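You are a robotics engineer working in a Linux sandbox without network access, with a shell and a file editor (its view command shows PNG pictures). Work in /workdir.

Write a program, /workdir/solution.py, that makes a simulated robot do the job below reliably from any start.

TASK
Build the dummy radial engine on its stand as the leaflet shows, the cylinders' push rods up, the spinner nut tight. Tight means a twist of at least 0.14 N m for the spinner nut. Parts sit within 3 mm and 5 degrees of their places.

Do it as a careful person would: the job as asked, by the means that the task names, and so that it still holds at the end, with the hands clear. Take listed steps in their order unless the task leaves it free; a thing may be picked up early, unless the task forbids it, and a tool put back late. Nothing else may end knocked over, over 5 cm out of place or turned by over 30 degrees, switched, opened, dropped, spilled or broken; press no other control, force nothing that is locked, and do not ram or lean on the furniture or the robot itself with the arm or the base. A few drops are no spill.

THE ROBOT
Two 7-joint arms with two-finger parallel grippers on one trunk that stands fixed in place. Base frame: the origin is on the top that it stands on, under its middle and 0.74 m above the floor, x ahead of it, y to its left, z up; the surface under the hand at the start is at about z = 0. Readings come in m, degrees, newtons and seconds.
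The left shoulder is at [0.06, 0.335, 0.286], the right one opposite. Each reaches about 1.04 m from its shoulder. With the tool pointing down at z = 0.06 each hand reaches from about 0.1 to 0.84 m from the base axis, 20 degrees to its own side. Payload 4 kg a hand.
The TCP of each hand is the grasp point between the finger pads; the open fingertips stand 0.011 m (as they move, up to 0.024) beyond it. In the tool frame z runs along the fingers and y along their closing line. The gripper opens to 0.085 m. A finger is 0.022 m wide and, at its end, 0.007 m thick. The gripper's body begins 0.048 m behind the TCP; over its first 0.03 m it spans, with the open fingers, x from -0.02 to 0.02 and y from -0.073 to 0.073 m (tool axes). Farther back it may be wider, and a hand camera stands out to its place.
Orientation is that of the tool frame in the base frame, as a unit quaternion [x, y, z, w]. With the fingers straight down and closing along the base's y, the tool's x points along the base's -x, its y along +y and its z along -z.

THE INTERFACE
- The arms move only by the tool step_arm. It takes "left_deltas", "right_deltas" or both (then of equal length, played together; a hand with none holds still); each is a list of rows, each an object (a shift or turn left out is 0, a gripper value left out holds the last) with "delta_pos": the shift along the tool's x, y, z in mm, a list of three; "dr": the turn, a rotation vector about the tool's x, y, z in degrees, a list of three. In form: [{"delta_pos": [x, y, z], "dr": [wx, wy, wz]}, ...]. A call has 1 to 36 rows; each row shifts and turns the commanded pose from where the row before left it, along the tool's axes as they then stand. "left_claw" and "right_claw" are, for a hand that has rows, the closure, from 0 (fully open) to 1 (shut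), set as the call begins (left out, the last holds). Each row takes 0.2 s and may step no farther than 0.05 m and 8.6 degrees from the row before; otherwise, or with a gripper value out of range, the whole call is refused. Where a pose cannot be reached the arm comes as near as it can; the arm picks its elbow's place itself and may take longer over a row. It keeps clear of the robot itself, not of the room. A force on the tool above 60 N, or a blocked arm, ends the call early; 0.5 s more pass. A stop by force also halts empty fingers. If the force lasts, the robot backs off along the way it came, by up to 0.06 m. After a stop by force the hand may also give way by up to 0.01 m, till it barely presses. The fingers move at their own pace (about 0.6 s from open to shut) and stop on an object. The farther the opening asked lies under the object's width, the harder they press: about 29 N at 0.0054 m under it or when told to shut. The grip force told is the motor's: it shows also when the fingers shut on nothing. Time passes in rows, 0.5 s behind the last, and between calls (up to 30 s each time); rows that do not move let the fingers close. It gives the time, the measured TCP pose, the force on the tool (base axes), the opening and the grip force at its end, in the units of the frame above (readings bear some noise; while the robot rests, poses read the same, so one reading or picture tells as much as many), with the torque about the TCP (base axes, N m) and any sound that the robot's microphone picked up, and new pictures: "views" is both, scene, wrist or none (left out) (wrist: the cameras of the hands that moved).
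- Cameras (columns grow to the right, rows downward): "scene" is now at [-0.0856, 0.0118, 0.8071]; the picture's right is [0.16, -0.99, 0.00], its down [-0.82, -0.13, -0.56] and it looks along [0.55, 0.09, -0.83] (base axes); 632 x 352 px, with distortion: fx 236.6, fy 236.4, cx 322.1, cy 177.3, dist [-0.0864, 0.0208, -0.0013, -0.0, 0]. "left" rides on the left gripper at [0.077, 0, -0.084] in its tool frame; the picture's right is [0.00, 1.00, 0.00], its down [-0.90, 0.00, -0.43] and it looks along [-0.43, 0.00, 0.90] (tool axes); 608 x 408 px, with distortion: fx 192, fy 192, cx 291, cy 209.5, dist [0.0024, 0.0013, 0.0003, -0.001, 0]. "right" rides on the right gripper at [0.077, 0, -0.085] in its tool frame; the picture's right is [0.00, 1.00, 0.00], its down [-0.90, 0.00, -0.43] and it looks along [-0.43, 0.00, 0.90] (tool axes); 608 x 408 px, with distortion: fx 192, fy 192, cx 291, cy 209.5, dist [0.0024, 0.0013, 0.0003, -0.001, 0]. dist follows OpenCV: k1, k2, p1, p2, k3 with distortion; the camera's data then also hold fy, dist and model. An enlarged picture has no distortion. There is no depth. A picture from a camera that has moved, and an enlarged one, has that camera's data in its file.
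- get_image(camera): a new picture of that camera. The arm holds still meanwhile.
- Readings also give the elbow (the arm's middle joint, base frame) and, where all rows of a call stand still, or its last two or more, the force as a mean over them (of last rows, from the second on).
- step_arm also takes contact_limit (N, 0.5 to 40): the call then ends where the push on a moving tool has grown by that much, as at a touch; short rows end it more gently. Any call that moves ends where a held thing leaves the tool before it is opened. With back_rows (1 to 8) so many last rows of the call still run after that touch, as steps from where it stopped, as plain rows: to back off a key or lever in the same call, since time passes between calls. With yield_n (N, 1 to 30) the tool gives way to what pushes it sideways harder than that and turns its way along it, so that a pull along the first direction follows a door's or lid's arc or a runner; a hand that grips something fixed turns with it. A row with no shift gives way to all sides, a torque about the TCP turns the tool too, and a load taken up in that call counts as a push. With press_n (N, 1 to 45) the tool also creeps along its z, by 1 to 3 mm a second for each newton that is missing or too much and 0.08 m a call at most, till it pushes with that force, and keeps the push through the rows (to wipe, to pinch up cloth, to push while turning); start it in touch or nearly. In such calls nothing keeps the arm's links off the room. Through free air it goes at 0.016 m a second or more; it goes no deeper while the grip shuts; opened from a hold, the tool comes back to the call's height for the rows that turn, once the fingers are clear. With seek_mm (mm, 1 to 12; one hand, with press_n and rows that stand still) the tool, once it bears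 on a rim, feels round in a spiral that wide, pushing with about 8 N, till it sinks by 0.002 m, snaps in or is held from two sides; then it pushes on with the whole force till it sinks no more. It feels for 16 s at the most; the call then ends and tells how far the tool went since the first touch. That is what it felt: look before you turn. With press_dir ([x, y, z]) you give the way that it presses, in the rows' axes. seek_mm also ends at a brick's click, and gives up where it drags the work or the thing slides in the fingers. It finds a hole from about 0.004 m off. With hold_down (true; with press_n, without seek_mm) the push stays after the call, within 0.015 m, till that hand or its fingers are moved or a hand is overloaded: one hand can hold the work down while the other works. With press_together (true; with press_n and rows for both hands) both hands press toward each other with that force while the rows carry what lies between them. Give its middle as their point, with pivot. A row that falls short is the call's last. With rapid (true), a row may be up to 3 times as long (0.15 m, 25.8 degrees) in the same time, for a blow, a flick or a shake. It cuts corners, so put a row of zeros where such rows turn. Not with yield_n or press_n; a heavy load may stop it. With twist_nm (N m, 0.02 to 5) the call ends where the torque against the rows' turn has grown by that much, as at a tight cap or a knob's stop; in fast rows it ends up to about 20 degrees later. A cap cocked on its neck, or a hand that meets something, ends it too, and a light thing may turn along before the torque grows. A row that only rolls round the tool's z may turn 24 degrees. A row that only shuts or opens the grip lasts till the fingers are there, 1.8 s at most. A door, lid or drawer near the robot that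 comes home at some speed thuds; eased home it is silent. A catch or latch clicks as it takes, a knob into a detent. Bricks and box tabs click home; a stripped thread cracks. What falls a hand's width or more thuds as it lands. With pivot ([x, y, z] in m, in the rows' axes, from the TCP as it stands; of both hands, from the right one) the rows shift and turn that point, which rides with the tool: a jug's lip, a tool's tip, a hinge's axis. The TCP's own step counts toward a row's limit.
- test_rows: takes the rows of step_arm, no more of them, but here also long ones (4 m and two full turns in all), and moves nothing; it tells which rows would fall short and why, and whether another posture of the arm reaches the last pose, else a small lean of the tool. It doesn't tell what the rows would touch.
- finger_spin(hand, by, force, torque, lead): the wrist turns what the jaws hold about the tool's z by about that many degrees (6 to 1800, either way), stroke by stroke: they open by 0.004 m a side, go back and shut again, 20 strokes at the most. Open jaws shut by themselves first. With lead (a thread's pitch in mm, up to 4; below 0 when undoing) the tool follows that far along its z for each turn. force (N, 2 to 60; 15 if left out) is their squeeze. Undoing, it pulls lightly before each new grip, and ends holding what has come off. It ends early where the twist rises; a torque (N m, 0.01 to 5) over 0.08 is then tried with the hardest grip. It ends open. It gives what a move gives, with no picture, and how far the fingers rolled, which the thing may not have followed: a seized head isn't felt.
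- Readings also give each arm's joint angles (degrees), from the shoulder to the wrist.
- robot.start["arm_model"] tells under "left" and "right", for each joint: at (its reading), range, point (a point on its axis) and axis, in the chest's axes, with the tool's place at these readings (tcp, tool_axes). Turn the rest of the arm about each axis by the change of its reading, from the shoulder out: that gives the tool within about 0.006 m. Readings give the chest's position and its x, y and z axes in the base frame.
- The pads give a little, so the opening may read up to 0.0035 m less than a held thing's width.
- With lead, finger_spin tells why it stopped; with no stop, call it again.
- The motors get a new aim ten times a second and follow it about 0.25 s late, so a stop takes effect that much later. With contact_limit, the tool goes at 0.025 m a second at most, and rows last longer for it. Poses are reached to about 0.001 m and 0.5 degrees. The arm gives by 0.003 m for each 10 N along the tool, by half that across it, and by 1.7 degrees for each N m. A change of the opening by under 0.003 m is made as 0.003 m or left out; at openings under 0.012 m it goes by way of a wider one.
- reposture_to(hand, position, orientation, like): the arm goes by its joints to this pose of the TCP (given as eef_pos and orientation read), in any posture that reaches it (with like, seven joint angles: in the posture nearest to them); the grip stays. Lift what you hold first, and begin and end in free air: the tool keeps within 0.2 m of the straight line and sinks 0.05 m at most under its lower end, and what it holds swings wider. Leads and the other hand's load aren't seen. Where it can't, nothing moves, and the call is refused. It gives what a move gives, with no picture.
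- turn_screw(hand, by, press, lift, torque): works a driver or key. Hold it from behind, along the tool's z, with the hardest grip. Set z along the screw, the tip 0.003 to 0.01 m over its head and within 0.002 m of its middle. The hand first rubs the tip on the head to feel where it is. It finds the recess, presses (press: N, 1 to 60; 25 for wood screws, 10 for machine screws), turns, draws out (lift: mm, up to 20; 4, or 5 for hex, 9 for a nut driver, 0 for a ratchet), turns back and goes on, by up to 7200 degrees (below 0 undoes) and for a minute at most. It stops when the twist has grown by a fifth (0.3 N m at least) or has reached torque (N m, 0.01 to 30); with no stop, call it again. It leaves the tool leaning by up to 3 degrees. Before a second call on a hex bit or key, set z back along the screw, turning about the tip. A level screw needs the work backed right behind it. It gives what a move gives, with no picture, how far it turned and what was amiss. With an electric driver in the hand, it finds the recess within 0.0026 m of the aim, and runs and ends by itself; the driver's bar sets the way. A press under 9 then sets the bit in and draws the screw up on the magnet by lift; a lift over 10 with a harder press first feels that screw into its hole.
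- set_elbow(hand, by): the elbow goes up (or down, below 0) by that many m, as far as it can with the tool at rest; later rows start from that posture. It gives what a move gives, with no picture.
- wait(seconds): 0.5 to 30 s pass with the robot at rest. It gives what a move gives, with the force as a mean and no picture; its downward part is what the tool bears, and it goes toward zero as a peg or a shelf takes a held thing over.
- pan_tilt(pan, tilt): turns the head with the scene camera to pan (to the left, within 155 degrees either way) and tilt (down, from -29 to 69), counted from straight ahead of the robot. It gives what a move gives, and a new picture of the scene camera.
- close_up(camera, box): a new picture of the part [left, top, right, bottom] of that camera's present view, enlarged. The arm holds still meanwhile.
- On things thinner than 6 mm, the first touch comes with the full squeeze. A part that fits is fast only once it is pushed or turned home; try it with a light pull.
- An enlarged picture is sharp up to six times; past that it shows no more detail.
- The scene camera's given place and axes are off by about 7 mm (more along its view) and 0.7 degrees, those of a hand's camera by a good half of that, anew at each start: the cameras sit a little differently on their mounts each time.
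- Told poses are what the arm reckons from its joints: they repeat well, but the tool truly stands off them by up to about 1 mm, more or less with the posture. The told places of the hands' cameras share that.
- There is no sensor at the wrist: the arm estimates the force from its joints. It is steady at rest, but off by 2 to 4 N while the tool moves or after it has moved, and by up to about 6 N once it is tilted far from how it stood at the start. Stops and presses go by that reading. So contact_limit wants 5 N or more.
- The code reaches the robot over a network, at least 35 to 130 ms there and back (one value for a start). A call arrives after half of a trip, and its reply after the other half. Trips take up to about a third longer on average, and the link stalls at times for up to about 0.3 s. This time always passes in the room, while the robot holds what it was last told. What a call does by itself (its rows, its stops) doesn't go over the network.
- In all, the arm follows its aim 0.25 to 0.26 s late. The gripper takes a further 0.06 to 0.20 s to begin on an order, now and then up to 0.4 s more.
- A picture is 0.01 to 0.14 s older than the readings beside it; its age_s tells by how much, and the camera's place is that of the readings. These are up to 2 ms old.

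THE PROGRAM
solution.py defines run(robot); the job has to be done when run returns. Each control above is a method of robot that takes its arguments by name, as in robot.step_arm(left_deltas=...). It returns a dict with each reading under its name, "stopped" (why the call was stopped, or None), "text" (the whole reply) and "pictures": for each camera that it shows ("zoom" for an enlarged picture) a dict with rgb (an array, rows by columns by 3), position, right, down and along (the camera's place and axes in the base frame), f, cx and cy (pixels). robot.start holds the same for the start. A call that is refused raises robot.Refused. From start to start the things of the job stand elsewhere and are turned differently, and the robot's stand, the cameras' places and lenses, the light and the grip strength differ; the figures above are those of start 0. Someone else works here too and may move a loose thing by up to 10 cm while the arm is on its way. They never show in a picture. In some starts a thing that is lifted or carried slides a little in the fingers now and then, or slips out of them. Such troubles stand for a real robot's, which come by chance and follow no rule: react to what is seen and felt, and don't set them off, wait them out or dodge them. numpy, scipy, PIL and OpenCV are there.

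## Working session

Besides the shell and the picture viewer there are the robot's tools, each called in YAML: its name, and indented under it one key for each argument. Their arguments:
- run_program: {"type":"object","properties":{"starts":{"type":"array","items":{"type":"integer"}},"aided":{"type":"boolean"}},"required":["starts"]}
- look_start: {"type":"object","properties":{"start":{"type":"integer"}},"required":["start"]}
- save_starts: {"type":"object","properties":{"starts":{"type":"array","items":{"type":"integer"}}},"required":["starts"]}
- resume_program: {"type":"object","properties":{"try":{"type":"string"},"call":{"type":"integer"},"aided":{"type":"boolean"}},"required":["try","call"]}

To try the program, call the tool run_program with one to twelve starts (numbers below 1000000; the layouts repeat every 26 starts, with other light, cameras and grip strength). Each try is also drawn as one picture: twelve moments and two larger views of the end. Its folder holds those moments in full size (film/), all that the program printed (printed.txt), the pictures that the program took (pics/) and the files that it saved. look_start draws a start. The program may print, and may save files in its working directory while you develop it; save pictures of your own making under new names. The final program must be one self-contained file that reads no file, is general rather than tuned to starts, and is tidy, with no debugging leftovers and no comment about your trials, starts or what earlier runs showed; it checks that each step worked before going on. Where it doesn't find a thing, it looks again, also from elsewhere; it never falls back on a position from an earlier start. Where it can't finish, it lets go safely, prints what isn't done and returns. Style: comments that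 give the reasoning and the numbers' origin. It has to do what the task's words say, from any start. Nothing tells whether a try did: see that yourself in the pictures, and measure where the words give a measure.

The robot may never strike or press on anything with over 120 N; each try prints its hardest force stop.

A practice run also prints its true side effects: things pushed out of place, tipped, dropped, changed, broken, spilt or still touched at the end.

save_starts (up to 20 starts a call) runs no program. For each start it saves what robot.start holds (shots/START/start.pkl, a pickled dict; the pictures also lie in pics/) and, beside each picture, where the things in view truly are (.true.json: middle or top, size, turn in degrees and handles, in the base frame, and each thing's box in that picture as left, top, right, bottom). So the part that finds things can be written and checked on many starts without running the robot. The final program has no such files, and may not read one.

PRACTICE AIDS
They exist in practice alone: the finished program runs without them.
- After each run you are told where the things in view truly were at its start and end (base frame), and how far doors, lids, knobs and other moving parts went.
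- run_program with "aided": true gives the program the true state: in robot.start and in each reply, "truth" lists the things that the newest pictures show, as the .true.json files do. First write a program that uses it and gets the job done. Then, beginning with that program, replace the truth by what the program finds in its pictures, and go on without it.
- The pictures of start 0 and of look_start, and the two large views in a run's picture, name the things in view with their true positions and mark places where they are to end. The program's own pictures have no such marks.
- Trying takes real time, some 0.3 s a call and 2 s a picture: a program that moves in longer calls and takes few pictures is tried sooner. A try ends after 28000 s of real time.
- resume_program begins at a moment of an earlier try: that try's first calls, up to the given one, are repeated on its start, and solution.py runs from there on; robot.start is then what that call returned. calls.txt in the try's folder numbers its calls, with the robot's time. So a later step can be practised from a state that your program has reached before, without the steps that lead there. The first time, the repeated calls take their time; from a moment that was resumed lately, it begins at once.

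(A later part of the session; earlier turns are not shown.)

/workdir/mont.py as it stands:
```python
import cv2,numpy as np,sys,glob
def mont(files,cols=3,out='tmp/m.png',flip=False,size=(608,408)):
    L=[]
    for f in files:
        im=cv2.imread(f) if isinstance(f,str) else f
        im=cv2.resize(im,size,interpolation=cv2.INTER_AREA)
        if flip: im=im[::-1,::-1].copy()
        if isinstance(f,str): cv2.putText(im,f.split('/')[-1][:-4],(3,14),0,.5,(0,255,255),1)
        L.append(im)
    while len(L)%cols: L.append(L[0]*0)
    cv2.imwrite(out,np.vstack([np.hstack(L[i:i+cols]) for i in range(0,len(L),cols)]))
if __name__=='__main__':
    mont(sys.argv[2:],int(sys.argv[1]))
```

```bash
cd /workdir && cat src/g_plan.py dev_common.py
```

```text
# ---------------------------------------------------------------- choosing how to hold a part

class Grasp:
    """The tool's pose on a part, with the closing line level and the fingers leaning about it.

    For righting, the part is turned a quarter about the closing line before it is set down; the
    fingers then lean the other way. rest is the turn in which it is set down.
    """

    def __init__(self, thing, grip, lean, righting):
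        point, line, self.span = grip
        kind, pose, line = thing.kind, thing.pose, thing.pose[:3, :3] @ line
        facing = about('z', heading(line) - 90)
        local = inv(pose) @ frame(apply(pose, point)) @ facing @ FINGERS_DOWN @ about('y', lean)
        rolls = [facing @ about('y', roll) @ inv(facing) @ pose for roll in ([90, -90] if righting else [0])]
        rest = max(rolls, key=lambda turned: turned[2, 2] - (turned @ local)[2, 2] / 2)
        self.rights = rest[2, 2] > 0.95
        self.rest = kind.lying(about('z', heading(rest[:3, 0])) if self.rights else rest)
        depth, self.leans = np.inf, []
        for end in [pose, self.rest][:1 + righting]:
            # The fingertips' corners, 11 mm aside, stay 1.8 mm over the table, or less for the thin washer.
            tool, floor = end @ local, min(1.8 * MM, kind.shape.top / 6)
            if end[2, 2] > 0.95:
                floor = max(floor, end[2, 3] + kind.floor)
            depth = min(depth, (tool[2, 3] - 11 * MM * abs(tool[2, 0]) - floor) / max(-tool[2, 2], 0.1))
            self.leans.append(np.degrees(np.arctan2(tool[2, 0], -tool[2, 2])))
        self.tool = local @ shift(z=depth - fingertip(self.span))
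        covered = not thing.upright or point[2] - depth / np.cos(lean * DEG) < kind.shape.top - 2.5 * MM
        stable = any(rest[2, :3] @ other[2, :3] > 0.97 for other in kind.rests)
        useful = not righting or stable and rest[2, 2] > pose[2, 2] + 0.7
        self.possible = covered and useful and abs(line[2]) < 0.17 and np.abs(self.leans).max() < 62


@cache
def hand_at(opening):
    return hand_shape(opening)


def clearance(tool, opening, points):
    """The least distance between the hand and some points, up to 20 mm."""
    local = apply(inv(tool), points)
    local = local[(np.abs(local - [0.027, 0, -0.088]) < [0.093, 0.1, 0.132]).all(1)]      # near the hand's bounds
    return hand_at(opening).gap(local).min(initial=0.02) if len(local) else 0.02


def stays_clear(way, opening, points):
    return all(clearance(pose, opening, points) > 0 for a, b in zip(way, way[1:]) for pose in between(a, b, 0.015, 15))


CARRY_HEIGHT = 0.19         # a part's height when it arrives over the engine: clear of the shaft
NUT_START = 150             # degrees that the nut is turned under a light push, so that its thread catches


class Plan:
    """Which arm takes which thing, how, and whether only to fetch it to a better place.

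    play: how much wider than the part the fingers open; way: the tool's poses for picking it up;
    goal: the part's pose at the end and the tool's way there and back.
    """

    def __init__(self, cost, arm, thing, grasp, play, fetch, points):
        self.cost, self.arm, self.thing, self.grasp, self.play = cost, arm, thing, grasp, play
        self.fetch, self.points = fetch, points
        self.way = self.goal = None


class Planner:
    """The arm nearer to the stand builds. Parts that it cannot take as it needs them are first
    fetched, by either arm, to a free spot."""

    def __init__(self, bench):
        self.bench, self.room, self.arms = bench, bench.room, bench.cell.arms
        self.builder = min(self.arms, key=lambda arm: self.room.from_stand(arm.chain.points[1]))
        self.unrest = 0             # shuffles the costs, so that what failed is not tried again and again
        self.random = np.random.default_rng(0)

    # ---- where to

    def seats(self, kind):
        """The poses that the next part of a kind may take."""
        stand = self.room.stand
        if kind is CYLINDER:
            slots = [stand @ about('z', k * 360 / 7) @ shift(32.5 * MM, 0, kind.seat) for k in range(7)]
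            return [slot for slot in slots if all(norm(slot - part.pose) > 0.1 for part in self.bench.fitted)]
        # The leaflet shows the propeller square to the stand's middle line.
        turns = (90, 270) if kind is PROPELLER else range(0, 360, 30)
        return [stand @ about('z', turn) @ shift(z=kind.seat) for turn in turns]

    def way_to_seat(self, plan):
        kind, grasp = plan.thing.kind, plan.grasp
        picked = plan.thing.pose @ grasp.tool
        for seat in sorted(self.seats(kind), key=lambda seat: heading_change(picked, seat @ grasp.tool)):
            home = seat @ grasp.tool
            end = home @ about('z', NUT_START + 20) if kind is NUT else home
            way = [shift(z=CARRY_HEIGHT - seat[2, 3]) @ home, home, end, end @ shift(z=-0.07)]
            if (clearance(shift(z=4 * MM) @ home, grasp.span + 8 * MM, plan.points) > 0
                    and len(self.builder.postures_for(way))):
                return seat, way
        return None

    def free_spots(self, thing, points):
        """Bare places in the builder's easy reach; best are those near a thing and far from the table's edge."""
        room = self.room
        spots = np.mgrid[-0.3:0.8:0.03, -0.9:0.9:0.03, 0:1].reshape(3, -1).T
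        reach, to_stand = norm((spots - self.builder.chain.points[1])[:, :2], axis=1), room.from_stand(spots)
        spots = spots[(reach > 0.33) & (reach < 0.62) & (to_stand > 0.18) & (to_stand < 0.45)
                      & (room.inside_table(spots) > 0.06) & (room.gap(spots + 0.1 * UP) > 0.11)]
        taken = np.vstack([points, *(outline for _, outline in self.bench.strangers)])
        spare = KDTree(taken[:, :2]).query(spots[:, :2])[0] - min(thing.kind.shape.radius, 0.05)
        cost = (norm(spots - thing.middle, axis=1) - 5 * np.minimum(spare, 0.05)
                - 2 * np.minimum(room.inside_table(spots), 0.2))
        return spots[spare > 0.025][np.argsort(cost[spare > 0.025])]

    def way_to_spot(self, plan):
        """A part that is not upright yet is laid so that it can be righted from there."""
        kind, grasp, points = plan.thing.kind, plan.grasp, plan.points
        spots, looks_ahead = self.free_spots(plan.thing, points), 0
        for some in spots[:6], spots[6::8]:
            for place, turn in product(some, (0, 45, -45, 90, -90, 135, -135, 180)):
                pose = kind.lying(about('z', turn) @ grasp.rest, place)
                tool, centres = pose @ grasp.tool, [(apply(pose, centre), radius) for centre, radius in kind.balls]
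                way = [shift(z=0.1) @ tool, tool, tool @ shift(z=-0.07)]
                if (all(norm(points - centre, axis=1).min() > radius + 0.015 and self.room.inside_table(centre) > 0.03
                        for centre, radius in centres)
                        and clearance(tool, grasp.span + 12 * MM, points) > 8 * MM and len(plan.arm.postures_for(way))):
                    if grasp.rights or self.best(self.options(Thing(kind, pose, 2), points, only_righting=True)):
                        return pose, way
                    if (looks_ahead := looks_ahead + 1) > 24:
                        return None
        return None

    # ---- where from

    def way_to_pick(self, plan):
        """In along the fingers from as near as the air is free, and out straight up.

        From under the plate's rim the part is first drawn outward, just clear of the table.
        """
        thing, grasp = plan.thing, plan.grasp
        tool, half = thing.pose @ grasp.tool, grasp.span / 2 / MM + 13
        low = np.vstack([apply(thing.pose, thing.kind.shape.cloud),
                         apply(tool, box((-11, 11), (-half, half), (fingertip(grasp.span) / MM,)))])
        innermost = low[self.room.from_stand(low).argmin()]
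        outward, radius = (innermost - self.room.stand[:3, 3]) * [1, 1, 0], self.room.from_stand(innermost)
        under = PLATE_RADIUS + 8 * MM - radius
        out = [tool]
        if under > 0 and innermost[2] < PLATE_HEIGHT:
            out += [shift(z=3 * MM) @ tool, frame(3 * MM * UP + 1.3 * under * outward / radius) @ tool]
        for height in 0.08, 0.14:
            way = [tool @ shift(z=-height), *out, shift(z=height) @ out[-1]]
            if (len(plan.arm.postures_for(way)) and stays_clear(way[:2], grasp.span + plan.play, plan.points)
                    and stays_clear(way[1:], grasp.span, plan.points)):
                return way
        return None

    def options(self, thing, points, only_righting=False):
        """Plans, still without their ways, for all grasps that keep the hand off the neighbours."""
        kind, near = thing.kind, points[norm(points - thing.middle, axis=1) < 0.3]
        rightings = [False] if thing.upright else [True] if only_righting else [True, False]
        for (rank, grip), lean, righting in product(enumerate(kind.grips + kind.spare_grips),
                                                    (0, 15, -15, 30, -30, 45, -45, 60), rightings):
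            grasp = Grasp(thing, grip, lean, righting)
            if not grasp.possible:
                continue
            tool = thing.pose @ grasp.tool
            room, play = max((min(clearance(tool, grasp.span + play, near), 6 * MM) + play / 4, play)
                             for play in (16 * MM, 8 * MM))
            if room < play / 4 + 1 * MM:
                continue
            # Costs are in degrees of lean. Upright fingers are best and a low camera is worst;
            # then come room for the fingers, the kind's first grip, and a hand that is there already.
            cost = max(max(lean, -1.5 * lean) for lean in grasp.leans) + 6 * (10 - room / MM)
            cost += (norm(grip[0] - kind.grips[0][0]) + abs(grip[2] - kind.grips[0][2])) / MM / 2
            cost += 30 * max(0.0, 1.8 - thing.merit) + 120 * (not thing.upright and not righting)
            direct = kind is self.bench.due and thing.upright and rank < len(kind.grips) and not (kind is NUT and lean)
            for arm in self.arms:
                there = any(arm.is_near(tool @ shift(z=-height)) for height in (0.08, 0.14))
                extra = 25 * (arm is not self.builder) + heading_change(arm.pose, tool) / 30
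                extra += -12 - self.unrest if there else self.unrest * self.random.random()
                for fetch in (True, False) if direct and arm is self.builder else (True,):
                    yield Plan(cost + extra + 60 * fetch, arm, thing, grasp, play, fetch, points)

    def best(self, plans):
        """The cheapest of some plans that the arms can carry out; None if there is none."""
        for plan in sorted(plans, key=lambda plan: plan.cost):
            plan.way = self.way_to_pick(plan)
            plan.goal = plan.way and (self.way_to_spot(plan) if plan.fetch else self.way_to_seat(plan))
            if plan.goal:
                return plan
        return None

    def plan(self, things):
        return self.best(plan for thing in things for plan in self.options(thing, self.bench.obstacles(but=thing)))

    def clear_rim(self):
        """A plan for a part that hugs the plate, where the growing engine would shut it in."""
        return self.plan([thing for thing in self.bench.things if self.room.from_stand(thing.middle) < 0.135])

# ---- DEV
import pickle, json
np.set_printoptions(suppress=True, linewidth=160)
COUNT = [0]
def show(view, items, tag, scale=2):
    im = cv2.resize(view.rgb[..., ::-1], None, fx=scale, fy=scale, interpolation=cv2.INTER_CUBIC)
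    for k, (shape, pose) in enumerate(items):
        _, px, _ = view.expected_edges(shape, pose)
        for u, v in (px + 0.5) * scale - 0.5:
            cv2.circle(im, (int(round(u * 16)), int(round(v * 16))), 14, [(0, 255, 255), (255, 0, 255), (255, 255, 0)][k % 3], -1, cv2.LINE_AA, 4)
    COUNT[0] += 1
    cv2.imwrite(f'v{COUNT[0]:03d}_{tag}.jpg', im)
def fmt(p):
    s = step_of(p); return f'[{(s[:3]/MM).round(2)} {(s[3:]/DEG).round(2)}]'
def st(arm, tag=''):
    r = arm.cell.reading
    log(f'{tag} z={arm.pose[2,3]/MM:.1f} off={fmt(inv(arm.aim)@arm.pose)} F={arm.force} w={arm.opening/MM:.1f} stop={r["stopped"]}')
def room1():
    return Room(shift(.4506, .2067, .043) @ about('z', -90), shift(.474, -.072, 0) @ about('z', 7) @ shift(y=.0965),
                about('z', 180), [(-1.2, -0.44), (0.3, 0.45)])
def log(*a): print(f'{NOW[0]:.0f}', *a, file=open('log.txt', 'a'))
NOW = [0]; TRUTH = []
MOUNT0 = frame((.077, 0, -.085), Rotation.from_matrix(np.array([[0, 1, 0], [-.9026, 0, -.4305], [-.4305, 0, .9026]]).T).as_matrix())
def log_bias(arm, view):
    T = view.tool
    open('bias.txt', 'a').write(f'{arm.side} {arm.aim[:3,3].round(3)} cam-aim {((T-arm.aim)[:3,3]/MM).round(2)} read-aim {((arm.pose-arm.aim)[:3,3]/MM).round(2)} rot {(step_of(inv(arm.aim)@T)[3:]/DEG).round(2)}\n')
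NAMES = dict(zip(('finned cylinder', 'crankcase cover', 'ignition ring', 'drive hub', 'wooden propeller', 'propeller washer', 'spinner nut'), list(dict.fromkeys(STEPS))))
def true_things(k):
    import glob
    T = {}
    for f in glob.glob(f'/workdir/shots/{k % 26}/pics/*.true.json'):
        for t in json.load(open(f))['things']: T[(t['name'], tuple(t['centre']))] = t
    out = []
    for t in T.values():
        kind = NAMES.get(t['name'])
        if kind:
            p = about('z', t['yaw']) @ kind.rests[0]
            out.append(Thing(kind, frame(np.r_[t['centre'][:2] - apply(p, kind.shape.middle)[:2], 0]) @ p))
    return out, [t for t in T.values() if t['name'] == 'leaflet'][0]

def keep(tag, name, view, pose, **more):
    COUNT[0] += 1
    pickle.dump(dict(tag=tag, name=name, png=cv2.imencode('.png', view.rgb)[1], f=view.f, centre=view.centre, pose=view.pose, tool=getattr(view, 'tool', None),
                     screens=[(s.solids, p) for s, p in view.screens], guess=pose, **more), open(f'k{COUNT[0]:03d}_{tag}.pkl', 'wb'))
def kept(path):
    d = pickle.load(open(path, 'rb')); P = d['pose']
    v = View(dict(rgb=cv2.imdecode(d['png'], 1), f=d['f'], cx=d['centre'][0], cy=d['centre'][1], position=P[:3, 3], right=P[:3, 0], down=P[:3, 1], along=P[:3, 2]))
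    v.tool, v.screens = d['tool'], [(Shape(s), p) for s, p in d['screens']]
    d['kind'] = {k.name: k for k in STEPS}.get(d['name'])
    return v, d
def resumed(robot, k):
    now = robot.start
    class Fake: start = {**pickle.load(open(f'/workdir/shots/{k}/start.pkl', 'rb')), **{a: b for a, b in now.items() if a != 'pictures'}}
    cell = Cell(Fake); cell.robot = robot
    return cell
def extra(r):
    return {k: v for k, v in r.items() if not k.startswith(('left_', 'right_', 'chest', 'head', 'text', 'pictures'))}
def six(a): return nudge(np.array(a) * np.repeat([MM, DEG], 3))
RIVALS = []

SHARES = []
def log_share(s): SHARES.append(float(round(s, 2)))
def log_bias(arm, view): pass
def truth_near(kind, p):
    c = [t for t in TRUTH if kind is None or NAMES.get(t['name']) is kind]
    if not c: return ''
    t = min(c, key=lambda t: norm(np.array(t['centre']) - p))
    return f"truth {t['name'][:8]} d={((p - t['centre']) / MM).round(1)} yaw {t['yaw']} tilt {t['tilt']}"
def log_survey(bench, view, open_table, queue):
    im = view.rgb[..., ::-1].copy(); im[~open_table] //= 2
    for t in bench.things:
        for u in view.expected_edges(t.kind.shape, t.pose)[1][::3]: cv2.circle(im, tuple(np.clip(u, -999, 999).round().astype(int)), 0, (255, 255, 0), -1)
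    for p, s in queue: cv2.circle(im, tuple(view.project(p).round().astype(int)), int(s * view.scale(p) / 2) + 3, (0, 255, 255), 1)
    COUNT[0] += 1; cv2.imwrite(f'v{COUNT[0]:03d}_survey.jpg', im); log('survey', COUNT[0], len(queue))
def log_found(view, blob, thing):
    keep('found', thing.kind.name if thing else None, view, thing.pose if thing else None, blob=cv2.imencode('.png', blob.astype(np.uint8))[1], truth=list(TRUTH))
    at = thing.middle if thing else view.on_level(np.argwhere(blob).mean(0)[::-1], .012)
    log('found', COUNT[0], thing and f'{thing.kind.name} yaw {heading(thing.pose[:3, 0]):.0f} up {thing.pose[2,2]:.2f} m {thing.merit:.2f}', at.round(3), RIVALS, truth_near(None, at))
def log_plan(p): log('PLAN', p.thing.kind.name, p.arm.side, p.thing.middle.round(3), 'span', round(p.grasp.span/MM), 'leans', np.round(p.grasp.leans), 'play', p.play, 'cost', round(p.cost), 'fetch' * p.fetch, 'drawn' * (len(p.way) > 3))
def log_held(arm, view, expected, pose, merit):
    keep('held', arm.load.name, view, expected, truth=list(TRUTH), fit=pose)
    log('held', COUNT[0], arm.load.name, round(merit, 2), fmt(inv(view.tool @ frame(arm.held[:3, 3])) @ pose @ frame(rotation=arm.held[:3, :3].T)), f'w={arm.opening/MM:.1f}', truth_near(arm.load, apply(pose, arm.load.shape.middle)))
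def log_fitted(view, part, pose, share):
    show(view, [(part.kind.shape, pose)], 'fitted', 1)
    log('FITTED', COUNT[0], part.kind.name, round(share, 2), fmt(inv(part.pose) @ pose), truth_near(part.kind, part.middle))
_call = Cell.call
def call(self, tool, **a):
    r = _call(self, tool, **a); NOW[0] = r.get('t', NOW[0])
    if r.get('truth') and r.get('pictures'): TRUTH[:] = r['truth']['things'] if isinstance(r['truth'], dict) else r['truth']
    if r.get('stopped') and 'contact_limit' not in a or 'sound' in r and r['sound']: log('!', tool, r.get('stopped'), r.get('sound'))
    return r
Cell.call = call
_print = print
def print(*a, **k):
    if 'file' not in k and 'NOW' in globals() and NOW[0]: log('PRINT', *a)
    _print(*a, **k)
```

```bash
cd /workdir && cat src/h_job.py; cat lg.sh ovk.py edit.py
```

```text
# ---------------------------------------------------------------- the job

NUT_TORQUE = 0.25           # N m: the 0.14 asked for, and the 0.1 by which the wrist's reading may err
NUT_PITCH = 1.25            # mm, an M8 thread


class Job:
    def __init__(self, cell):
        self.cell, self.room, self.bench = cell, cell.room, Bench(cell)
        self.planner = Planner(self.bench)
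        self.builder = self.planner.builder
        self.calibrated = []
        self.upset = False          # whether a step was broken off, so that the hands may be anywhere

    def prepare(self):
        """Take stock before building, while the table round the stand is open to view."""
        self.call_up(self.builder)
        for _ in islice(self.looks(), 3):
            if self.bench.complete():
                break

    def call_up(self, arm):
        """Send the other arm out of the way; calibrate this one's camera before its first work."""
        for other in self.cell.arms:
            if other is not arm:
                other.park()
        if arm in self.calibrated:
            return
        local = inv(self.room.stand)
        engine = Shape([apply(local @ pose, solid) for shape, pose in self.bench.engine() for solid in shape.solids],
                       spacing=2.5 * MM)
        if arm is self.builder:
            stand = arm.calibrate(engine, self.room.stand)
            # The stand's middle line runs through the slot that points at the wall.
            self.room.stand = min((stand @ about('z', k * 360 / 7) for k in range(7)),
                                  key=lambda pose: heading_change(pose, self.room.table @ about('z', 90)))
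        else:
            with suppress(Setback):         # fetching gets by with the camera's told place
                arm.calibrate(engine, self.room.stand)
        self.calibrated.append(arm)

    # ---- finding

    def look_at(self, place, distance):
        """Survey a place from as nearly above as an arm can get."""
        for arm in sorted(self.cell.arms, key=lambda arm: arm is not self.builder):
            turns = sorted(range(0, 360, 30), key=lambda turn: -about('z', turn)[:3, 0] @ arm.pose[:3, 0])
            poses = (arm.pose_to_see(place * [1, 1, 0], distance * farther, turn, lean)
                     for farther, lean in ((1, 25), (1, 5), (1.05, 45), (1.15, -15)) for turn in turns)
            pose = next((pose for pose in poses if len(arm.postures_for([pose]))), None)
            if pose is not None:
                self.call_up(arm)
                arm.travel([pose])
                if not self.bench.things and not self.bench.fitted:
                    self.bench.refine_leaflet(arm.look())
                return self.bench.survey(arm, place, 1.3 * distance)

    def look_with_head(self):
        for arm in self.cell.arms:
            arm.park()
        self.cell.head.turn(heading(self.room.stand[:3, 3] + [0.16, 0, 0]), 62)
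        self.bench.survey(self.cell.head, self.room.stand[:3, 3], 0.62)

    def look_at_strangers(self):
        """What could not be told from afar may be a part that lies in shadow or askew."""
        places = [place for place, outline in self.bench.strangers if self.room.from_stand(place) < 0.5
                  and np.ptp(outline, axis=0).max() < 2.6 * self.bench.due.shape.radius + 0.02]
        for place in sorted(places, key=self.room.from_stand)[:4]:
            if not self.bench.complete():
                self.look_at(place, 0.24)

    def looks(self):
        """Look for parts from one place after another, yielding after each."""
        stand = self.room.stand[:3, 3]
        looks = [partial(self.look_at, stand, 0.48), self.look_at_strangers, self.look_with_head]
        for aside in (0.3, -0.1), (-0.3, -0.1), (0, -0.2), (0.4, 0.25), (-0.4, 0.25):
            looks += [partial(self.look_at, stand + self.room.table[:3, :2] @ aside, 0.45)]
        for look in looks + [self.look_at_strangers]:
            with suppress(Setback):
                look()
            yield

    def choose(self):
        for _ in chain([None], self.looks()):
            if plan := self.planner.clear_rim() or self.planner.plan(self.bench.loose(self.bench.due)):
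                return plan
        raise Unfinished(f'no {self.bench.due.name} can be found and reached')

    # ---- picking up and setting down

    def approach(self):
        """Bring a hand over a part, and look again from there, till plan and sight agree."""
        plan = self.choose()
        for _ in range(6):
            arm, thing = plan.arm, plan.thing
            log_plan(plan)  # DEV
            self.call_up(arm)
            arm.travel(plan.way)
            arm.set_fingers(plan.grasp.span + plan.play)
            self.bench.things.remove(thing)
            self.bench.survey(arm, thing.middle, 0.14)
            plan = self.planner.plan([new for new in self.bench.loose(thing.kind) if norm(new.middle - thing.middle) < 0.03])
            if plan and plan.arm is arm and arm.is_near(plan.way[0]) and arm.can_glide(plan.way):
                return plan
            plan = plan or self.choose()
        raise Setback(f'the {thing.kind.name} cannot be made out from close by')

    def pick_up(self, plan):
        arm, thing, grasp, (_, tool, *way_out) = plan.arm, plan.thing, plan.grasp, plan.way
        if abs(arm.opening - grasp.span - plan.play) > 3 * MM:
            arm.set_fingers(grasp.span + plan.play)
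        self.bench.things.remove(thing)         # whatever happens now, it has to be looked for anew
        arm.glide(tool @ shift(z=-0.045))
        if not arm.glide(tool, contact_limit=7) and norm((arm.aim - tool)[:3, 3]) > 2 * MM:
            raise Setback(f'the fingers met something beside the {thing.kind.name}')
        arm.set_fingers(0)
        st(arm, 'shut')  # DEV
        # The pads give by up to 3.5 mm; a part that is taken aslant may turn in them and get narrower still.
        if not -(10 if plan.fetch else 4) * MM < arm.opening - grasp.span < 4 * MM:
            raise Setback(f'the fingers missed the {thing.kind.name}')
        arm.load, arm.held, arm.plan = thing.kind, inv(grasp.tool), plan
        for pose in way_out:
            arm.glide(pose)

    def measure_load(self, arm):
        """Find the part's pose in the fingers. They centre it, but it may sit off along them."""
        kind, shape = arm.load, arm.load.shape
        view = arm.look(apply(arm.aim @ arm.held, shape.middle), 0.15 if kind is CYLINDER else 0.11)
        expected, axes = view.tool @ arm.held, about('z', heading(view.tool[:3, 1]) - 90)
        leeway = (1, 0.3, 0.3, 0.2, 1 if kind in (CYLINDER, PROPELLER) else 0.3,
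                  {CYLINDER: 0.5, PROPELLER: 2}.get(kind, 0))
        fits = []
        for along in np.array([0, 1.5, -1.5, 3, -3]) * MM:
            pose, share = view.refine(shape, frame(along * axes[:3, 0]) @ expected, leeway, axes, (8, 5, 3, 3))
            off = norm((pose - expected)[:3, 3]) / MM
            fits += [(merit + share - 0.02 * off, pose) for merit, _ in view.search(shape, [pose], 0)]
        merit, pose = max(fits, key=lambda fit: fit[0])
        log_held(arm, view, expected, pose, merit)  # DEV
        arm.held = inv(view.tool) @ pose

    def let_go(self, arm, play=8 * MM):
        arm.load = None
        arm.set_fingers(arm.opening + play)
        arm.glide(arm.aim @ shift(z=-0.07))

    def set_down(self, plan):
        arm, kind, (pose, way) = plan.arm, plan.thing.kind, plan.goal
        arm.travel(way)
        arm.glide(shift(z=0.015) @ way[1])
        self.measure_load(arm)
        arm.glide(shift(z=0.006) @ pose @ inv(arm.held), contact_limit=7)
        arm.glide(shift(z=-2 * MM) @ pose @ inv(arm.held), contact_limit=5)
        st(arm, 'set down')  # DEV
        if self.height_over(arm, pose) > 8 * MM:
            raise Setback(f'something lies where the {kind.name} was to be put down')
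        self.bench.things.append(Thing(kind, pose, 2))
        self.let_go(arm, 12 * MM)

    # ---- fitting

    @staticmethod
    def height_over(arm, seat):
        return (arm.pose @ arm.held - seat)[2, 3]

    def slide_into_slot(self, arm, seat):
        """The flanges leave 0.6 mm on each side of the wall, so they go in one after the other.

        The larger, outer one passes the wall's top with room to spare and is then drawn against
        the wall, which puts the inner one clear of it.
        """
        for out, up in np.array([(1.5, 26), (1.5, 22), (-0.5, 22), (-0.5, 17), (0, 3), (0, -2)]) * MM:
            arm.glide(seat @ shift(out, 0, up) @ inv(arm.held), contact_limit=8)
            if self.height_over(arm, seat) > max(up, 2 * MM) + 2 * MM:
                return False
        return True

    def lower_onto_shaft(self, arm, seat):
        """The shaft's tip guides a hole that is within 1 mm; beyond that the hand feels for it."""
        kind = arm.load
        on_tip = SHAFT_TOP - kind.seat
        # The fingertips reach below the thin washer, so it is let go a little above its seat.
        # The nut comes to rest on the thread, 5 mm under the tip.
        end = {WASHER: 5 * MM, NUT: on_tip - 8 * MM}.get(kind, -2 * MM)
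        arm.glide(shift(z=on_tip + 4 * MM) @ seat @ inv(arm.held))
        arm.glide(shift(z=end) @ seat @ inv(arm.held), contact_limit=6 if kind is NUT else 8)
        entry = (COVER.shape.top + COVER.seat - RING.seat) if kind is RING else on_tip      # the ring meets the cover's boss
        if self.height_over(arm, seat) > entry - 2.5 * MM:
            st(arm, 'rim')  # DEV
            arm.press_down([{'delta_pos': [0, 0, 0]}] * 3, 9, seek_mm=4)
            log('seek', self.cell.reading['text'][:300])  # DEV
        if self.height_over(arm, seat) > entry - 2.5 * MM:
            return False
        for _ in range(2 * (kind is not NUT)):          # friction on the shaft may pass for the seat
            if (height := self.height_over(arm, seat)) > end + 4 * MM:
                arm.glide(shift(z=end - height) @ arm.aim, contact_limit=8)
        return True

    def screw_down(self, arm, seat):
        """Start the nut under a light push, run it down, and prove it tight with a second try."""
        for _ in range(NUT_START // 50):
            arm.press_down([{'dr': [0, 0, 10]}] * 5, 5)
        arm.load, firm = None, 0
        for _ in range(8):
            arm.command('finger_spin', None, hand=arm.side, by=1080, force=15, torque=NUT_TORQUE, lead=NUT_PITCH)
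            reply = self.cell.reading
            log('spin', round(self.height_over(arm, seat) / MM, 1), reply['stopped'], reply.get('fingers rolled'))  # DEV
            if reply['stopped'] and 'twist' not in reply['stopped']:
                break
            firm = firm + 1 if reply['stopped'] else 0
            if firm >= 2 and abs(reply['fingers rolled']) < 15:
                return True
        return False

    def is_seated(self, arm, part):
        shape = part.kind.shape
        view = arm.look(part.middle, 0.15)
        view.screens += self.bench.engine()
        pose, share = view.refine(shape, part.pose, (1, 1, 1, 1, 1, 2))
        log_fitted(view, part, pose, share)  # DEV
        return share > 0.45 and norm((pose - part.pose)[:3, 3]) < 2.5 * MM and heading_change(pose, part.pose) < 4

    def fit(self, plan):
        arm, kind, (seat, way) = plan.arm, plan.thing.kind, plan.goal
        arm.travel(way)
        entry = 28 * MM if kind is CYLINDER else SHAFT_TOP - kind.seat + 8 * MM
        for _ in range(3):
            arm.glide(shift(z=entry) @ seat @ inv(arm.held))
            self.measure_load(arm)
            went_in = self.slide_into_slot(arm, seat) if kind is CYLINDER else self.lower_onto_shaft(arm, seat)
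            log('depth', fmt(inv(seat) @ arm.pose @ arm.held), arm.force, went_in)  # DEV
            if went_in:
                break
            arm.rise(entry - self.height_over(arm, seat))
        else:
            raise Setback(f'the {kind.name} does not go on')
        tight = kind is not NUT or self.screw_down(arm, seat)
        self.let_go(arm)
        part = Thing(kind, seat)
        if not (self.is_seated(arm, part) and tight):
            raise Unfinished(f'the {kind.name} is not home')
        self.bench.fitted.append(part)
        if kind is PROPELLER:
            self.room.posts.append((0.118, 0.125))
        arm.rise(max(0.0, CARRY_HEIGHT + 0.01 - arm.aim[2, 3]))

    # ---- the whole

    def recover(self):
        """After a setback: get the hands up, and put down what they still hold."""
        self.cell.call('wait', seconds=2)       # what fell comes to rest
        for arm in self.cell.arms:
            arm.aim = arm.pose
            if arm.load is None and arm.aim[2, 3] < 0.2 and 0.012 < arm.opening < 0.07:
                arm.set_fingers(arm.opening + 8 * MM)
            if arm.aim[2, 3] < 0.2:
                arm.rise(min(0.1, 0.2 - arm.aim[2, 3]))
            if arm.load:
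                plan = arm.plan
                plan.points = self.bench.obstacles()
                plan.goal = self.planner.way_to_spot(plan)
                if plan.goal is None:
                    raise Setback(f'there is no place to put the {arm.load.name} down')
                self.set_down(plan)
        self.upset = False

    def advance(self):
        """Move parts till one more sits on the engine."""
        self.planner.unrest = 0
        for _ in range(16):
            try:
                if self.upset:
                    self.recover()
                plan = self.approach()
                self.pick_up(plan)
                if not plan.fetch:
                    return self.fit(plan)
                self.set_down(plan)
            except Setback as setback:
                print(f'Setback: {setback}.')
                self.upset = True
                self.planner.unrest += 10
        raise Unfinished(f'the {self.bench.due.name} could not be fitted')

    def build(self):
        self.prepare()
        for _ in STEPS:
            self.advance()

    def withdraw(self):
        with suppress(Setback):
            self.recover()
        for arm in self.cell.arms:
            with suppress(Setback):
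                arm.park()


def run(robot):
    cell = Cell(robot)
    try:
        cell.room = survey_room(cell, [View(cell.head.lens)] + [cell.head.turn(pan, 62) for pan in (-40, 40)])
    except Setback as setback:
        print(f'Nothing is done: {setback}.')
        return
    job = Job(cell)
    try:
        job.build()
        print('The engine is built and its nut is tight.')
    except (Setback, Unfinished) as trouble:
        left = ', '.join(kind.name for kind in STEPS[len(job.bench.fitted):])
        print(f'Not finished: {trouble}. Still to be fitted: {left}.')
    job.withdraw()
#!/bin/bash
# lg.sh run from to
awk -v a=${2:-0} -v b=${3:-99999} '$1>=a && $1<=b' runs/$1/log.txt | sed -E "s/\('//g; s/', /:/g; s/\),//g; s/\)\]/]/; s/  +/ /g; s/stop=stopped in row.*/stop=touch/; s/truth //; s/\[ /[/g" | cut -c1-${W:-190}
import sys,glob
from sol import *
from mont import mont
def ov(run,n):
    f=glob.glob(f'runs/{run}/[kv]{int(n):03d}_*')[0]
    if f.endswith('jpg'): im=cv2.imread(f)
    else:
        v,d=kept(f); im=v.rgb[...,::-1].copy()
        for key,col in (('guess',(0,255,255)),('fit',(255,0,255))):
            if d['kind'] and d.get(key) is not None:
                for u in v.expected_edges(d['kind'].shape,d[key])[1]: cv2.circle(im,tuple(np.clip(u,-999,9999).round().astype(int)),0,col,-1)
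        if d['kind'] is None and 'blob' in d:
            cv2.drawContours(im,cv2.findContours(cv2.imdecode(d['blob'],0),cv2.RETR_EXTERNAL,cv2.CHAIN_APPROX_NONE)[0],-1,(0,0,255),1)
    cv2.putText(im,f'{run} {n}',(3,14),0,.5,(0,255,255),1); return im
if __name__=='__main__':
    L=[]
    for a in sys.argv[1:]:
        if '_' in a: run=a
        else: L.append(ov(run,a))
    mont(L,min(3,len(L)) if len(L)!=4 else 2)
def sub(path, *pairs):
    s=open('/workdir/src/'+path).read()
    for a,b in zip(pairs[::2],pairs[1::2]):
        if isinstance(a,tuple):
            assert s.count(a[0])==1,(path,a[0],s.count(a[0]))
            i=s.index(a[0]); j=s.index(a[1],i) if a[1] else len(s); s=s[:i]+b+s[j:]
        else:
            assert s.count(a)==1,(path,a,s.count(a))
            s=s.replace(a,b)
    open('/workdir/src/'+path,'w').write(s)
```

```bash
cd /workdir && for r in 4 12 19; do echo == $r; grep -n "cannot be made\|PRINT" runs/019_start$r/log.txt | head -8 | cut -c1-150; done; ./lg.sh 019_start12 0 420 | head -90
```

```text
== 4
26:88 PRINT Setback: the fingers missed the propeller.
112:466 PRINT Setback: the ignition ring cannot be made out from close by.
131:488 PRINT Setback: the ignition ring cannot be made out from close by.
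150:509 PRINT Setback: the ignition ring cannot be made out from close by.
186:633 PRINT Not finished: the propeller is not home. Still to be fitted: propeller, washer, spinner nut.
== 12
149:551 PRINT Setback: the cylinder cannot be made out from close by.
204:815 PRINT Setback: the cylinder cannot be made out from close by.
259:1070 PRINT Setback: the cylinder cannot be made out from close by.
314:1332 PRINT Setback: the cylinder cannot be made out from close by.
369:1603 PRINT Setback: the cylinder cannot be made out from close by.
424:1870 PRINT Setback: the cylinder cannot be made out from close by.
479:2144 PRINT Setback: the cylinder cannot be made out from close by.
534:2407 PRINT Setback: the cylinder cannot be made out from close by.
== 19
36:104 PRINT Setback: the fingers missed the cylinder.
165:672 PRINT Setback: the fingers missed the propeller.
298:898 PRINT Setback: the spinner nut cannot be made out from close by.
403:1082 PRINT Setback: the spinner nut cannot be made out from close by.
531:1263 PRINT Setback: the spinner nut cannot be made out from close by.
632:1430 PRINT Setback: the spinner nut cannot be made out from close by.
737:1614 PRINT Setback: the spinner nut cannot be made out from close by.
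871:1796 PRINT Setback: the spinner nut cannot be made out from close by.
3 leaflet 1.54
66 calibrated right [0.95, 0.95, 0.87, 0.89, 0.94, 0.91] [0.5 -1.13 0. ] [76.94 0.02 -85.52] [[0.53 -1.72 -2.24] [0.19 0.18 -0.02]] [[450.07 -207.15 42.94] [-0.01 0.02 90.11]] 0.41
70 leaflet 1.29 [[-4.37 19.9 0. ] [0. 0. -3.]]
70 survey 1 13
70 found 2 spinner nut yaw -78 up -0.16 m 1.65 [0.372 -0.291 0.013] [spi:2.55 spi:2.48 spi:2.24] spinner d=[-0.6 -2.3 -0.3] yaw 88.0 tilt 90
70 found 3 cylinder yaw 94 up 1.00 m 2.13 [0.317 -0.319 0.015] [cyl:3.03 spi:2.28 spi:2.16] finned c d=[0.7 -0.2 0.4] yaw 94.0 tilt 0
70 found 4 drive hub yaw 0 up 1.00 m 2.61 [0.434 -0.088 0.006] [dri:3.51 spi:3.2 spi:2.36] drive hu d=[-0.4 -0.2 -0. ] yaw 73.0 tilt 0
70 found 5 cylinder yaw 55 up 1.00 m 2.09 [0.32 -0.119 0.015] [cyl:2.99 spi:2.14 spi:2.13] finned c d=[-0.5 0.1 0.4] yaw 55.0 tilt 0
70 found 6 spinner nut yaw 99 up -0.16 m 1.84 [0.2 -0.137 0.013] [spi:2.74 spi:2.42 cyl:2.31] finned c d=[10.1 -4.8 -2.3] yaw 2.0 tilt 0
70 found 7 propeller yaw 10 up 1.00 m 1.91 [0.52 -0.382 0.006] [pro:2.79 cyl:1.5 cyl:1.29] wooden p d=[0.6 0.3 -0. ] yaw 10.0 tilt 0
70 found 8 ignition ring yaw -0 up 1.00 m 2.45 [0.635 -0.252 0.005] [ign:3.35] ignition d=[-0.2 0.8 0. ] yaw 25.0 tilt 0
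70 found 9 cylinder yaw 48 up 1.00 m 2.19 [0.245 -0.316 0.015] [cyl:3.09 spi:2.37 spi:2.35] finned c d=[0.2 -0.6 0.4] yaw 48.0 tilt 0
70 found 10 cylinder yaw -40 up 1.00 m 1.89 [0.161 -0.24 0.015] [cyl:2.79 spi:2.51 spi:2.44] finned c d=[0.6 -1.3 0.4] yaw -41.0 tilt 0
70 found 11 cylinder yaw 172 up 1.00 m 2.05 [0.154 -0.385 0.015] [cyl:2.95 spi:2.43 spi:2.39] finned c d=[0.1 -0.7 0.4] yaw 172.0 tilt 0
70 found 12 cylinder yaw 163 up 1.00 m 2.20 [0.263 -0.41 0.015] [cyl:3.1 spi:2.25 spi:2.19] finned c d=[0.4 -0.7 0.4] yaw 163.0 tilt 0
70 found 13 washer yaw 0 up 1.00 m 2.29 [0.723 -0.334 0.016] [was:2.99 was:1.74 pro:1.21] propelle d=[0.6 0.8 -0. ] yaw 2.0 tilt 0
70 found 14 cover yaw 0 up 1.00 m 2.41 [0.835 -0.278 0.015] [cov:3.31 cyl:1.71 spi:1.6] crankcas d=[-0.1 1.5 -0. ] yaw -49.0 tilt 0
89 survey 15 8
89 found 16 None [0.421 -0.14 0.012] [] drive hu d=[-13. -52.4 6. ] yaw 73.0 tilt 0
89 found 17 cylinder yaw 96 up 1.00 m 2.11 [0.308 -0.301 0.015] [cyl:3.01 spi:2.53 spi:2.35] finned c d=[-7.7 18. 0.4] yaw 94.0 tilt 0
89 found 18 cylinder yaw 56 up 1.00 m 2.11 [0.311 -0.102 0.015] [cyl:3.01 spi:2.39 spi:2.32] finned c d=[-8.8 17.2 0.4] yaw 55.0 tilt 0
89 found 19 drive hub yaw -0 up 1.00 m 2.47 [0.425 -0.071 0.006] [dri:3.37 spi:2.88 spi:2.46] drive hu d=[-9.2 17.2 -0. ] yaw 73.0 tilt 0
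89 found 20 cylinder yaw 49 up 1.00 m 2.18 [0.238 -0.298 0.015] [cyl:3.08 spi:2.45 spi:2.3] finned c d=[-7.5 17. 0.4] yaw 48.0 tilt 0
89 found 21 cylinder yaw 163 up 1.00 m 2.20 [0.255 -0.391 0.015] [cyl:3.1 spi:2.52 spi:2.48] finned c d=[-7.6 17.8 0.4] yaw 163.0 tilt 0
89 found 22 cylinder yaw 170 up -0.99 m 1.57 [0.145 -0.365 0.014] [cyl:2.32 cyl:2.32 cyl:2.25] finned c d=[-8.7 18.8 -0.8] yaw 172.0 tilt 0
89 found 23 propeller yaw 10 up 1.00 m 1.98 [0.51 -0.362 0.006] [pro:2.87] wooden p d=[-9.2 19.8 0. ] yaw 10.0 tilt 0
89 found 24 spinner nut yaw 104 up 0.00 m 1.55 [0.37 -0.27 0.013] [spi:2.29 spi:2.26 dri:2.08] spinner d=[-3.4 18.8 0. ] yaw 88.0 tilt 90
89 found 25 ignition ring yaw 0 up 1.00 m 2.45 [0.625 -0.234 0.005] [ign:3.35] ignition d=[-10.5 19.4 0. ] yaw 25.0 tilt 0
89 found 26 None [0.696 -0.292 0.012] [] propelle d=[-25.6 43.1 -4. ] yaw 2.0 tilt 0
89 found 27 washer yaw 0 up 1.00 m 1.77 [0.726 -0.32 0.002] [was:2.67 was:2.61] propelle d=[3.9 15.2 -14. ] yaw 2.0 tilt 0
89 found 28 cylinder yaw 3 up 1.00 m 2.19 [0.183 -0.116 0.015] [cyl:3.09 spi:2.57 spi:2.56] finned c d=[-7.4 16.1 0.4] yaw 2.0 tilt 0
89 found 29 cylinder yaw -41 up 1.00 m 2.14 [0.153 -0.223 0.015] [cyl:3.04 spi:2.71 spi:2.62] finned c d=[-7.2 15.9 0.4] yaw -41.0 tilt 0
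89 found 30 None [0.033 -0.277 0.012] [cov:1.87 cyl:1.75 cov:1.73] finned c d=[-127.2 -38.4 -3. ] yaw -41.0 tilt 0
89 found 31 None [-0.125 -0.114 0.012] [ign:0.91] finned c d=[-284.9 124.9 -3. ] yaw -41.0 tilt 0
89 found 32 None [0.031 -0.278 0.012] [cov:1.87 cyl:1.82 cov:1.8] finned c d=[-128.6 -39. -3. ] yaw -41.0 tilt 0
89 PLAN cylinder right [0.311 -0.102 0.015] span 26 leans [0.] play 0.016 cost 6 
111 gone drive hub [0.425 -0.071 0.006]
111 survey 33 3
111 found 34 cylinder yaw 52 up 1.00 m 1.86 [0.32 -0.119 0.015] [cyl:2.76 cyl:2.38 cyl:2.31] finned c d=[0.4 -0. 0.4] yaw 55.0 tilt 0
111 found 35 drive hub yaw 0 up 1.00 m 2.36 [0.434 -0.087 0.006] [dri:3.26 spi:2.52 spi:2.16] drive hu d=[-0.3 0.5 0. ] yaw 73.0 tilt 0
111 found 36 None [0.438 -0.123 0.012] [cyl:2.11 cyl:1.88 cyl:1.84] drive hu d=[4.3 -34.8 6. ] yaw 73.0 tilt 0
120 shut z=28.7 off=[[-0.26 0.05 0.11] [-0. -0.26 -0.1 ]] F=[-0.8 -1.1 -0.6] w=26.0 stop=None
126 held 37 cylinder 1.44 [[-0.05 0.35 -0.17] [0.01 -0.26 -0.02]] w=26.0 finned c d=[-0.3 -0.4 -0.6] yaw 39.0 tilt 0
132 depth [[-0.07 -0.24 -0.15] [0.12 0.23 -0.01]] [0.1 -1.5 0.5] True
134 FITTED 38 cylinder 0.82 [[0.21 -0.15 0.34] [0.1 -0.37 0.27]] finned c d=[-0.2 0.4 0.3] yaw 39.0 tilt 0
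136 PLAN drive hub right [0.434 -0.087 0.006] span 26 leans [0.] play 0.016 cost 62 fetch 
140 survey 39 2
140 found 40 drive hub yaw 0 up 1.00 m 2.54 [0.434 -0.088 0.006] [dri:3.44 spi:2.69 spi:2.28] drive hu d=[-0.2 0.1 0. ] yaw 73.0 tilt 0
140 found 41 None [0.454 -0.125 0.012] [spi:2.09 spi:2.06 cyl:1.8] drive hu d=[20.4 -36.6 6. ] yaw 73.0 tilt 0
147 shut z=26.4 off=[[0.02 -0.66 -0.32] [0.08 -0.24 0. ]] F=[-0.7 -0.1 -1.4] w=24.1 stop=None
152 held 42 drive hub 1.49 [[0.87 0.31 0.11] [0.02 0.05 -0. ]] w=24.1 drive hu d=[-0.2 -0. 0.2] yaw 68.0 tilt 0
154 set down z=26.4 off=[[0. 0. 0.] [0. 0. 0.]] F=[-1.2 -1. 0.5] w=24.1 stop=touch
157 PLAN cylinder right [0.308 -0.301 0.015] span 26 leans [15.] play 0.016 cost 16 
166 gone cylinder [0.238 -0.298 0.015]
166 gone spinner nut [0.37 -0.27 0.013]
166 survey 43 4
166 found 44 cylinder yaw 91 up 1.00 m 1.76 [0.316 -0.319 0.015] [cyl:2.66 cyl:2.45 cyl:2.4] finned c d=[0.2 -0.3 0.4] yaw 94.0 tilt 0
166 found 45 spinner nut yaw 70 up 0.00 m 1.91 [0.373 -0.289 0.013] [spi:2.81 spi:2.6 dri:2.29] spinner d=[0.2 0.3 -0. ] yaw 88.0 tilt 90
166 found 46 cylinder yaw 49 up 1.00 m 2.18 [0.245 -0.315 0.015] [cyl:3.08 spi:2.2 spi:2.16] finned c d=[-0.4 -0.3 0.4] yaw 48.0 tilt 0
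166 found 47 cylinder yaw 162 up 1.00 m 1.74 [0.263 -0.409 0.015] [cyl:2.64 cyl:2.46 spi:2.23] finned c d=[0. -0.2 0.4] yaw 163.0 tilt 0
166 PLAN cylinder right [0.316 -0.319 0.015] span 26 leans [0.] play 0.016 cost -7 
178 survey 48 1
178 found 49 cylinder yaw 92 up 1.00 m 1.90 [0.316 -0.318 0.015] [cyl:2.8 cyl:2.33 cyl:2.31] finned c d=[0.4 0.8 0.4] yaw 94.0 tilt 0
185 shut z=28.6 off=[[0.23 0.2 0.21] [-0.08 0.08 0.08]] F=[-0.6 -1.1 0. ] w=26.0 stop=None
193 held 50 cylinder 1.29 [[0.3 0.33 -0.19] [0.02 -0.32 -0.09]] w=26.0 finned c d=[-0.5 0.8 -0.8] yaw 141.0 tilt 1
199 depth [[0.04 -0.6 -0.42] [0.13 -0.01 -0.1 ]] [-2.4 -1.7 4. ] True
202 FITTED 51 cylinder 0.75 [[0.37 -0.32 0.07] [-0.28 -0.18 -0.31]] finned c d=[-0.8 0.3 0.3] yaw 141.0 tilt 0
203 PLAN spinner nut right [0.373 -0.289 0.013] span 34 leans [15.] play 0.016 cost 204 fetch drawn
211 survey 52 1
211 found 53 spinner nut yaw -92 up -0.00 m 2.12 [0.374 -0.289 0.013] [spi:3.02 spi:2.56 spi:2.43] spinner d=[0.5 0.5 -0. ] yaw 88.0 tilt 90
219 shut z=26.9 off=[[0.12 0.56 0.37] [0.15 -0.05 0.1 ]] F=[-1.7 -0.7 -1.2] w=34.1 stop=None
232 held 54 spinner nut 1.14 [[-0.72 0.22 -0.22] [0. 0. 0.]] w=33.5 spinner d=[-0.9 -0.1 -1.1] yaw 179.0 tilt 90
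235 set down z=26.2 off=[[0. -0. 0.] [0. -0. 0.]] F=[-0.8 -0.9 1.2] w=33.5 stop=touch
237 PLAN cylinder right [0.263 -0.409 0.015] span 26 leans [15.] play 0.016 cost 19 
246 gone cylinder [0.145 -0.365 0.014]
246 survey 55 2
246 found 56 cylinder yaw 163 up 1.00 m 2.12 [0.263 -0.409 0.015] [cyl:3.02 spi:2.15 spi:2.08] finned c d=[-0.2 0.4 0.4] yaw 163.0 tilt 0
246 found 57 cylinder yaw 172 up 1.00 m 2.13 [0.154 -0.384 0.015] [cyl:3.03 spi:2.31 spi:2.27] finned c d=[-0.4 0.4 0.4] yaw 172.0 tilt 0
253 shut z=30.7 off=[[0.17 0.1 0.18] [-0.16 0.01 0.23]] F=[-1.2 -1. -1. ] w=25.6 stop=None
259 held 58 cylinder 1.27 [[-0.38 0.3 -0.28] [0.05 -0.23 -0.25]] w=25.6 finned c d=[-0. 0.5 -0.5] yaw -167.0 tilt 1
264 depth [[0.21 -0.57 -0.2 ] [-0.34 0.12 0.22]] [-1.3 1.8 5.9] True
267 FITTED 59 cylinder 0.78 [[0.26 -0.27 -0.26] [-0.12 -0.29 0.32]] finned c d=[0. 0.7 0.3] yaw -167.0 tilt 0
269 PLAN cylinder right [0.245 -0.315 0.015] span 26 leans [-15.] play 0.016 cost 31 
280 gone cylinder [0.153 -0.223 0.015]
280 survey 60 2
280 found 61 cylinder yaw 49 up 1.00 m 2.12 [0.244 -0.315 0.015] [cyl:3.02 spi:2.38 spi:2.37] finned c d=[-0.8 -0.2 0.4] yaw 48.0 tilt 0
280 found 62 cylinder yaw -41 up 1.00 m 1.95 [0.158 -0.239 0.015] [cyl:2.85 cyl:2.5 cyl:2.26] finned c d=[-1.6 0. 0.4] yaw -41.0 tilt 0
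288 shut z=30.7 off=[[-0.27 -0.35 0.21] [0.08 0.03 -0.07]] F=[-1.3 0.2 -0.1] w=25.6 stop=None
296 held 63 cylinder 1.27 [[1.03 0.27 -0.16] [-0.03 0.37 -0.14]] w=25.6 finned c d=[0.1 0.6 -0.1] yaw 90.0 tilt 0
302 depth [[0.22 -0.18 0.07] [0.1 0. 0.11]] [-1.2 -0.9 5.3] True
```

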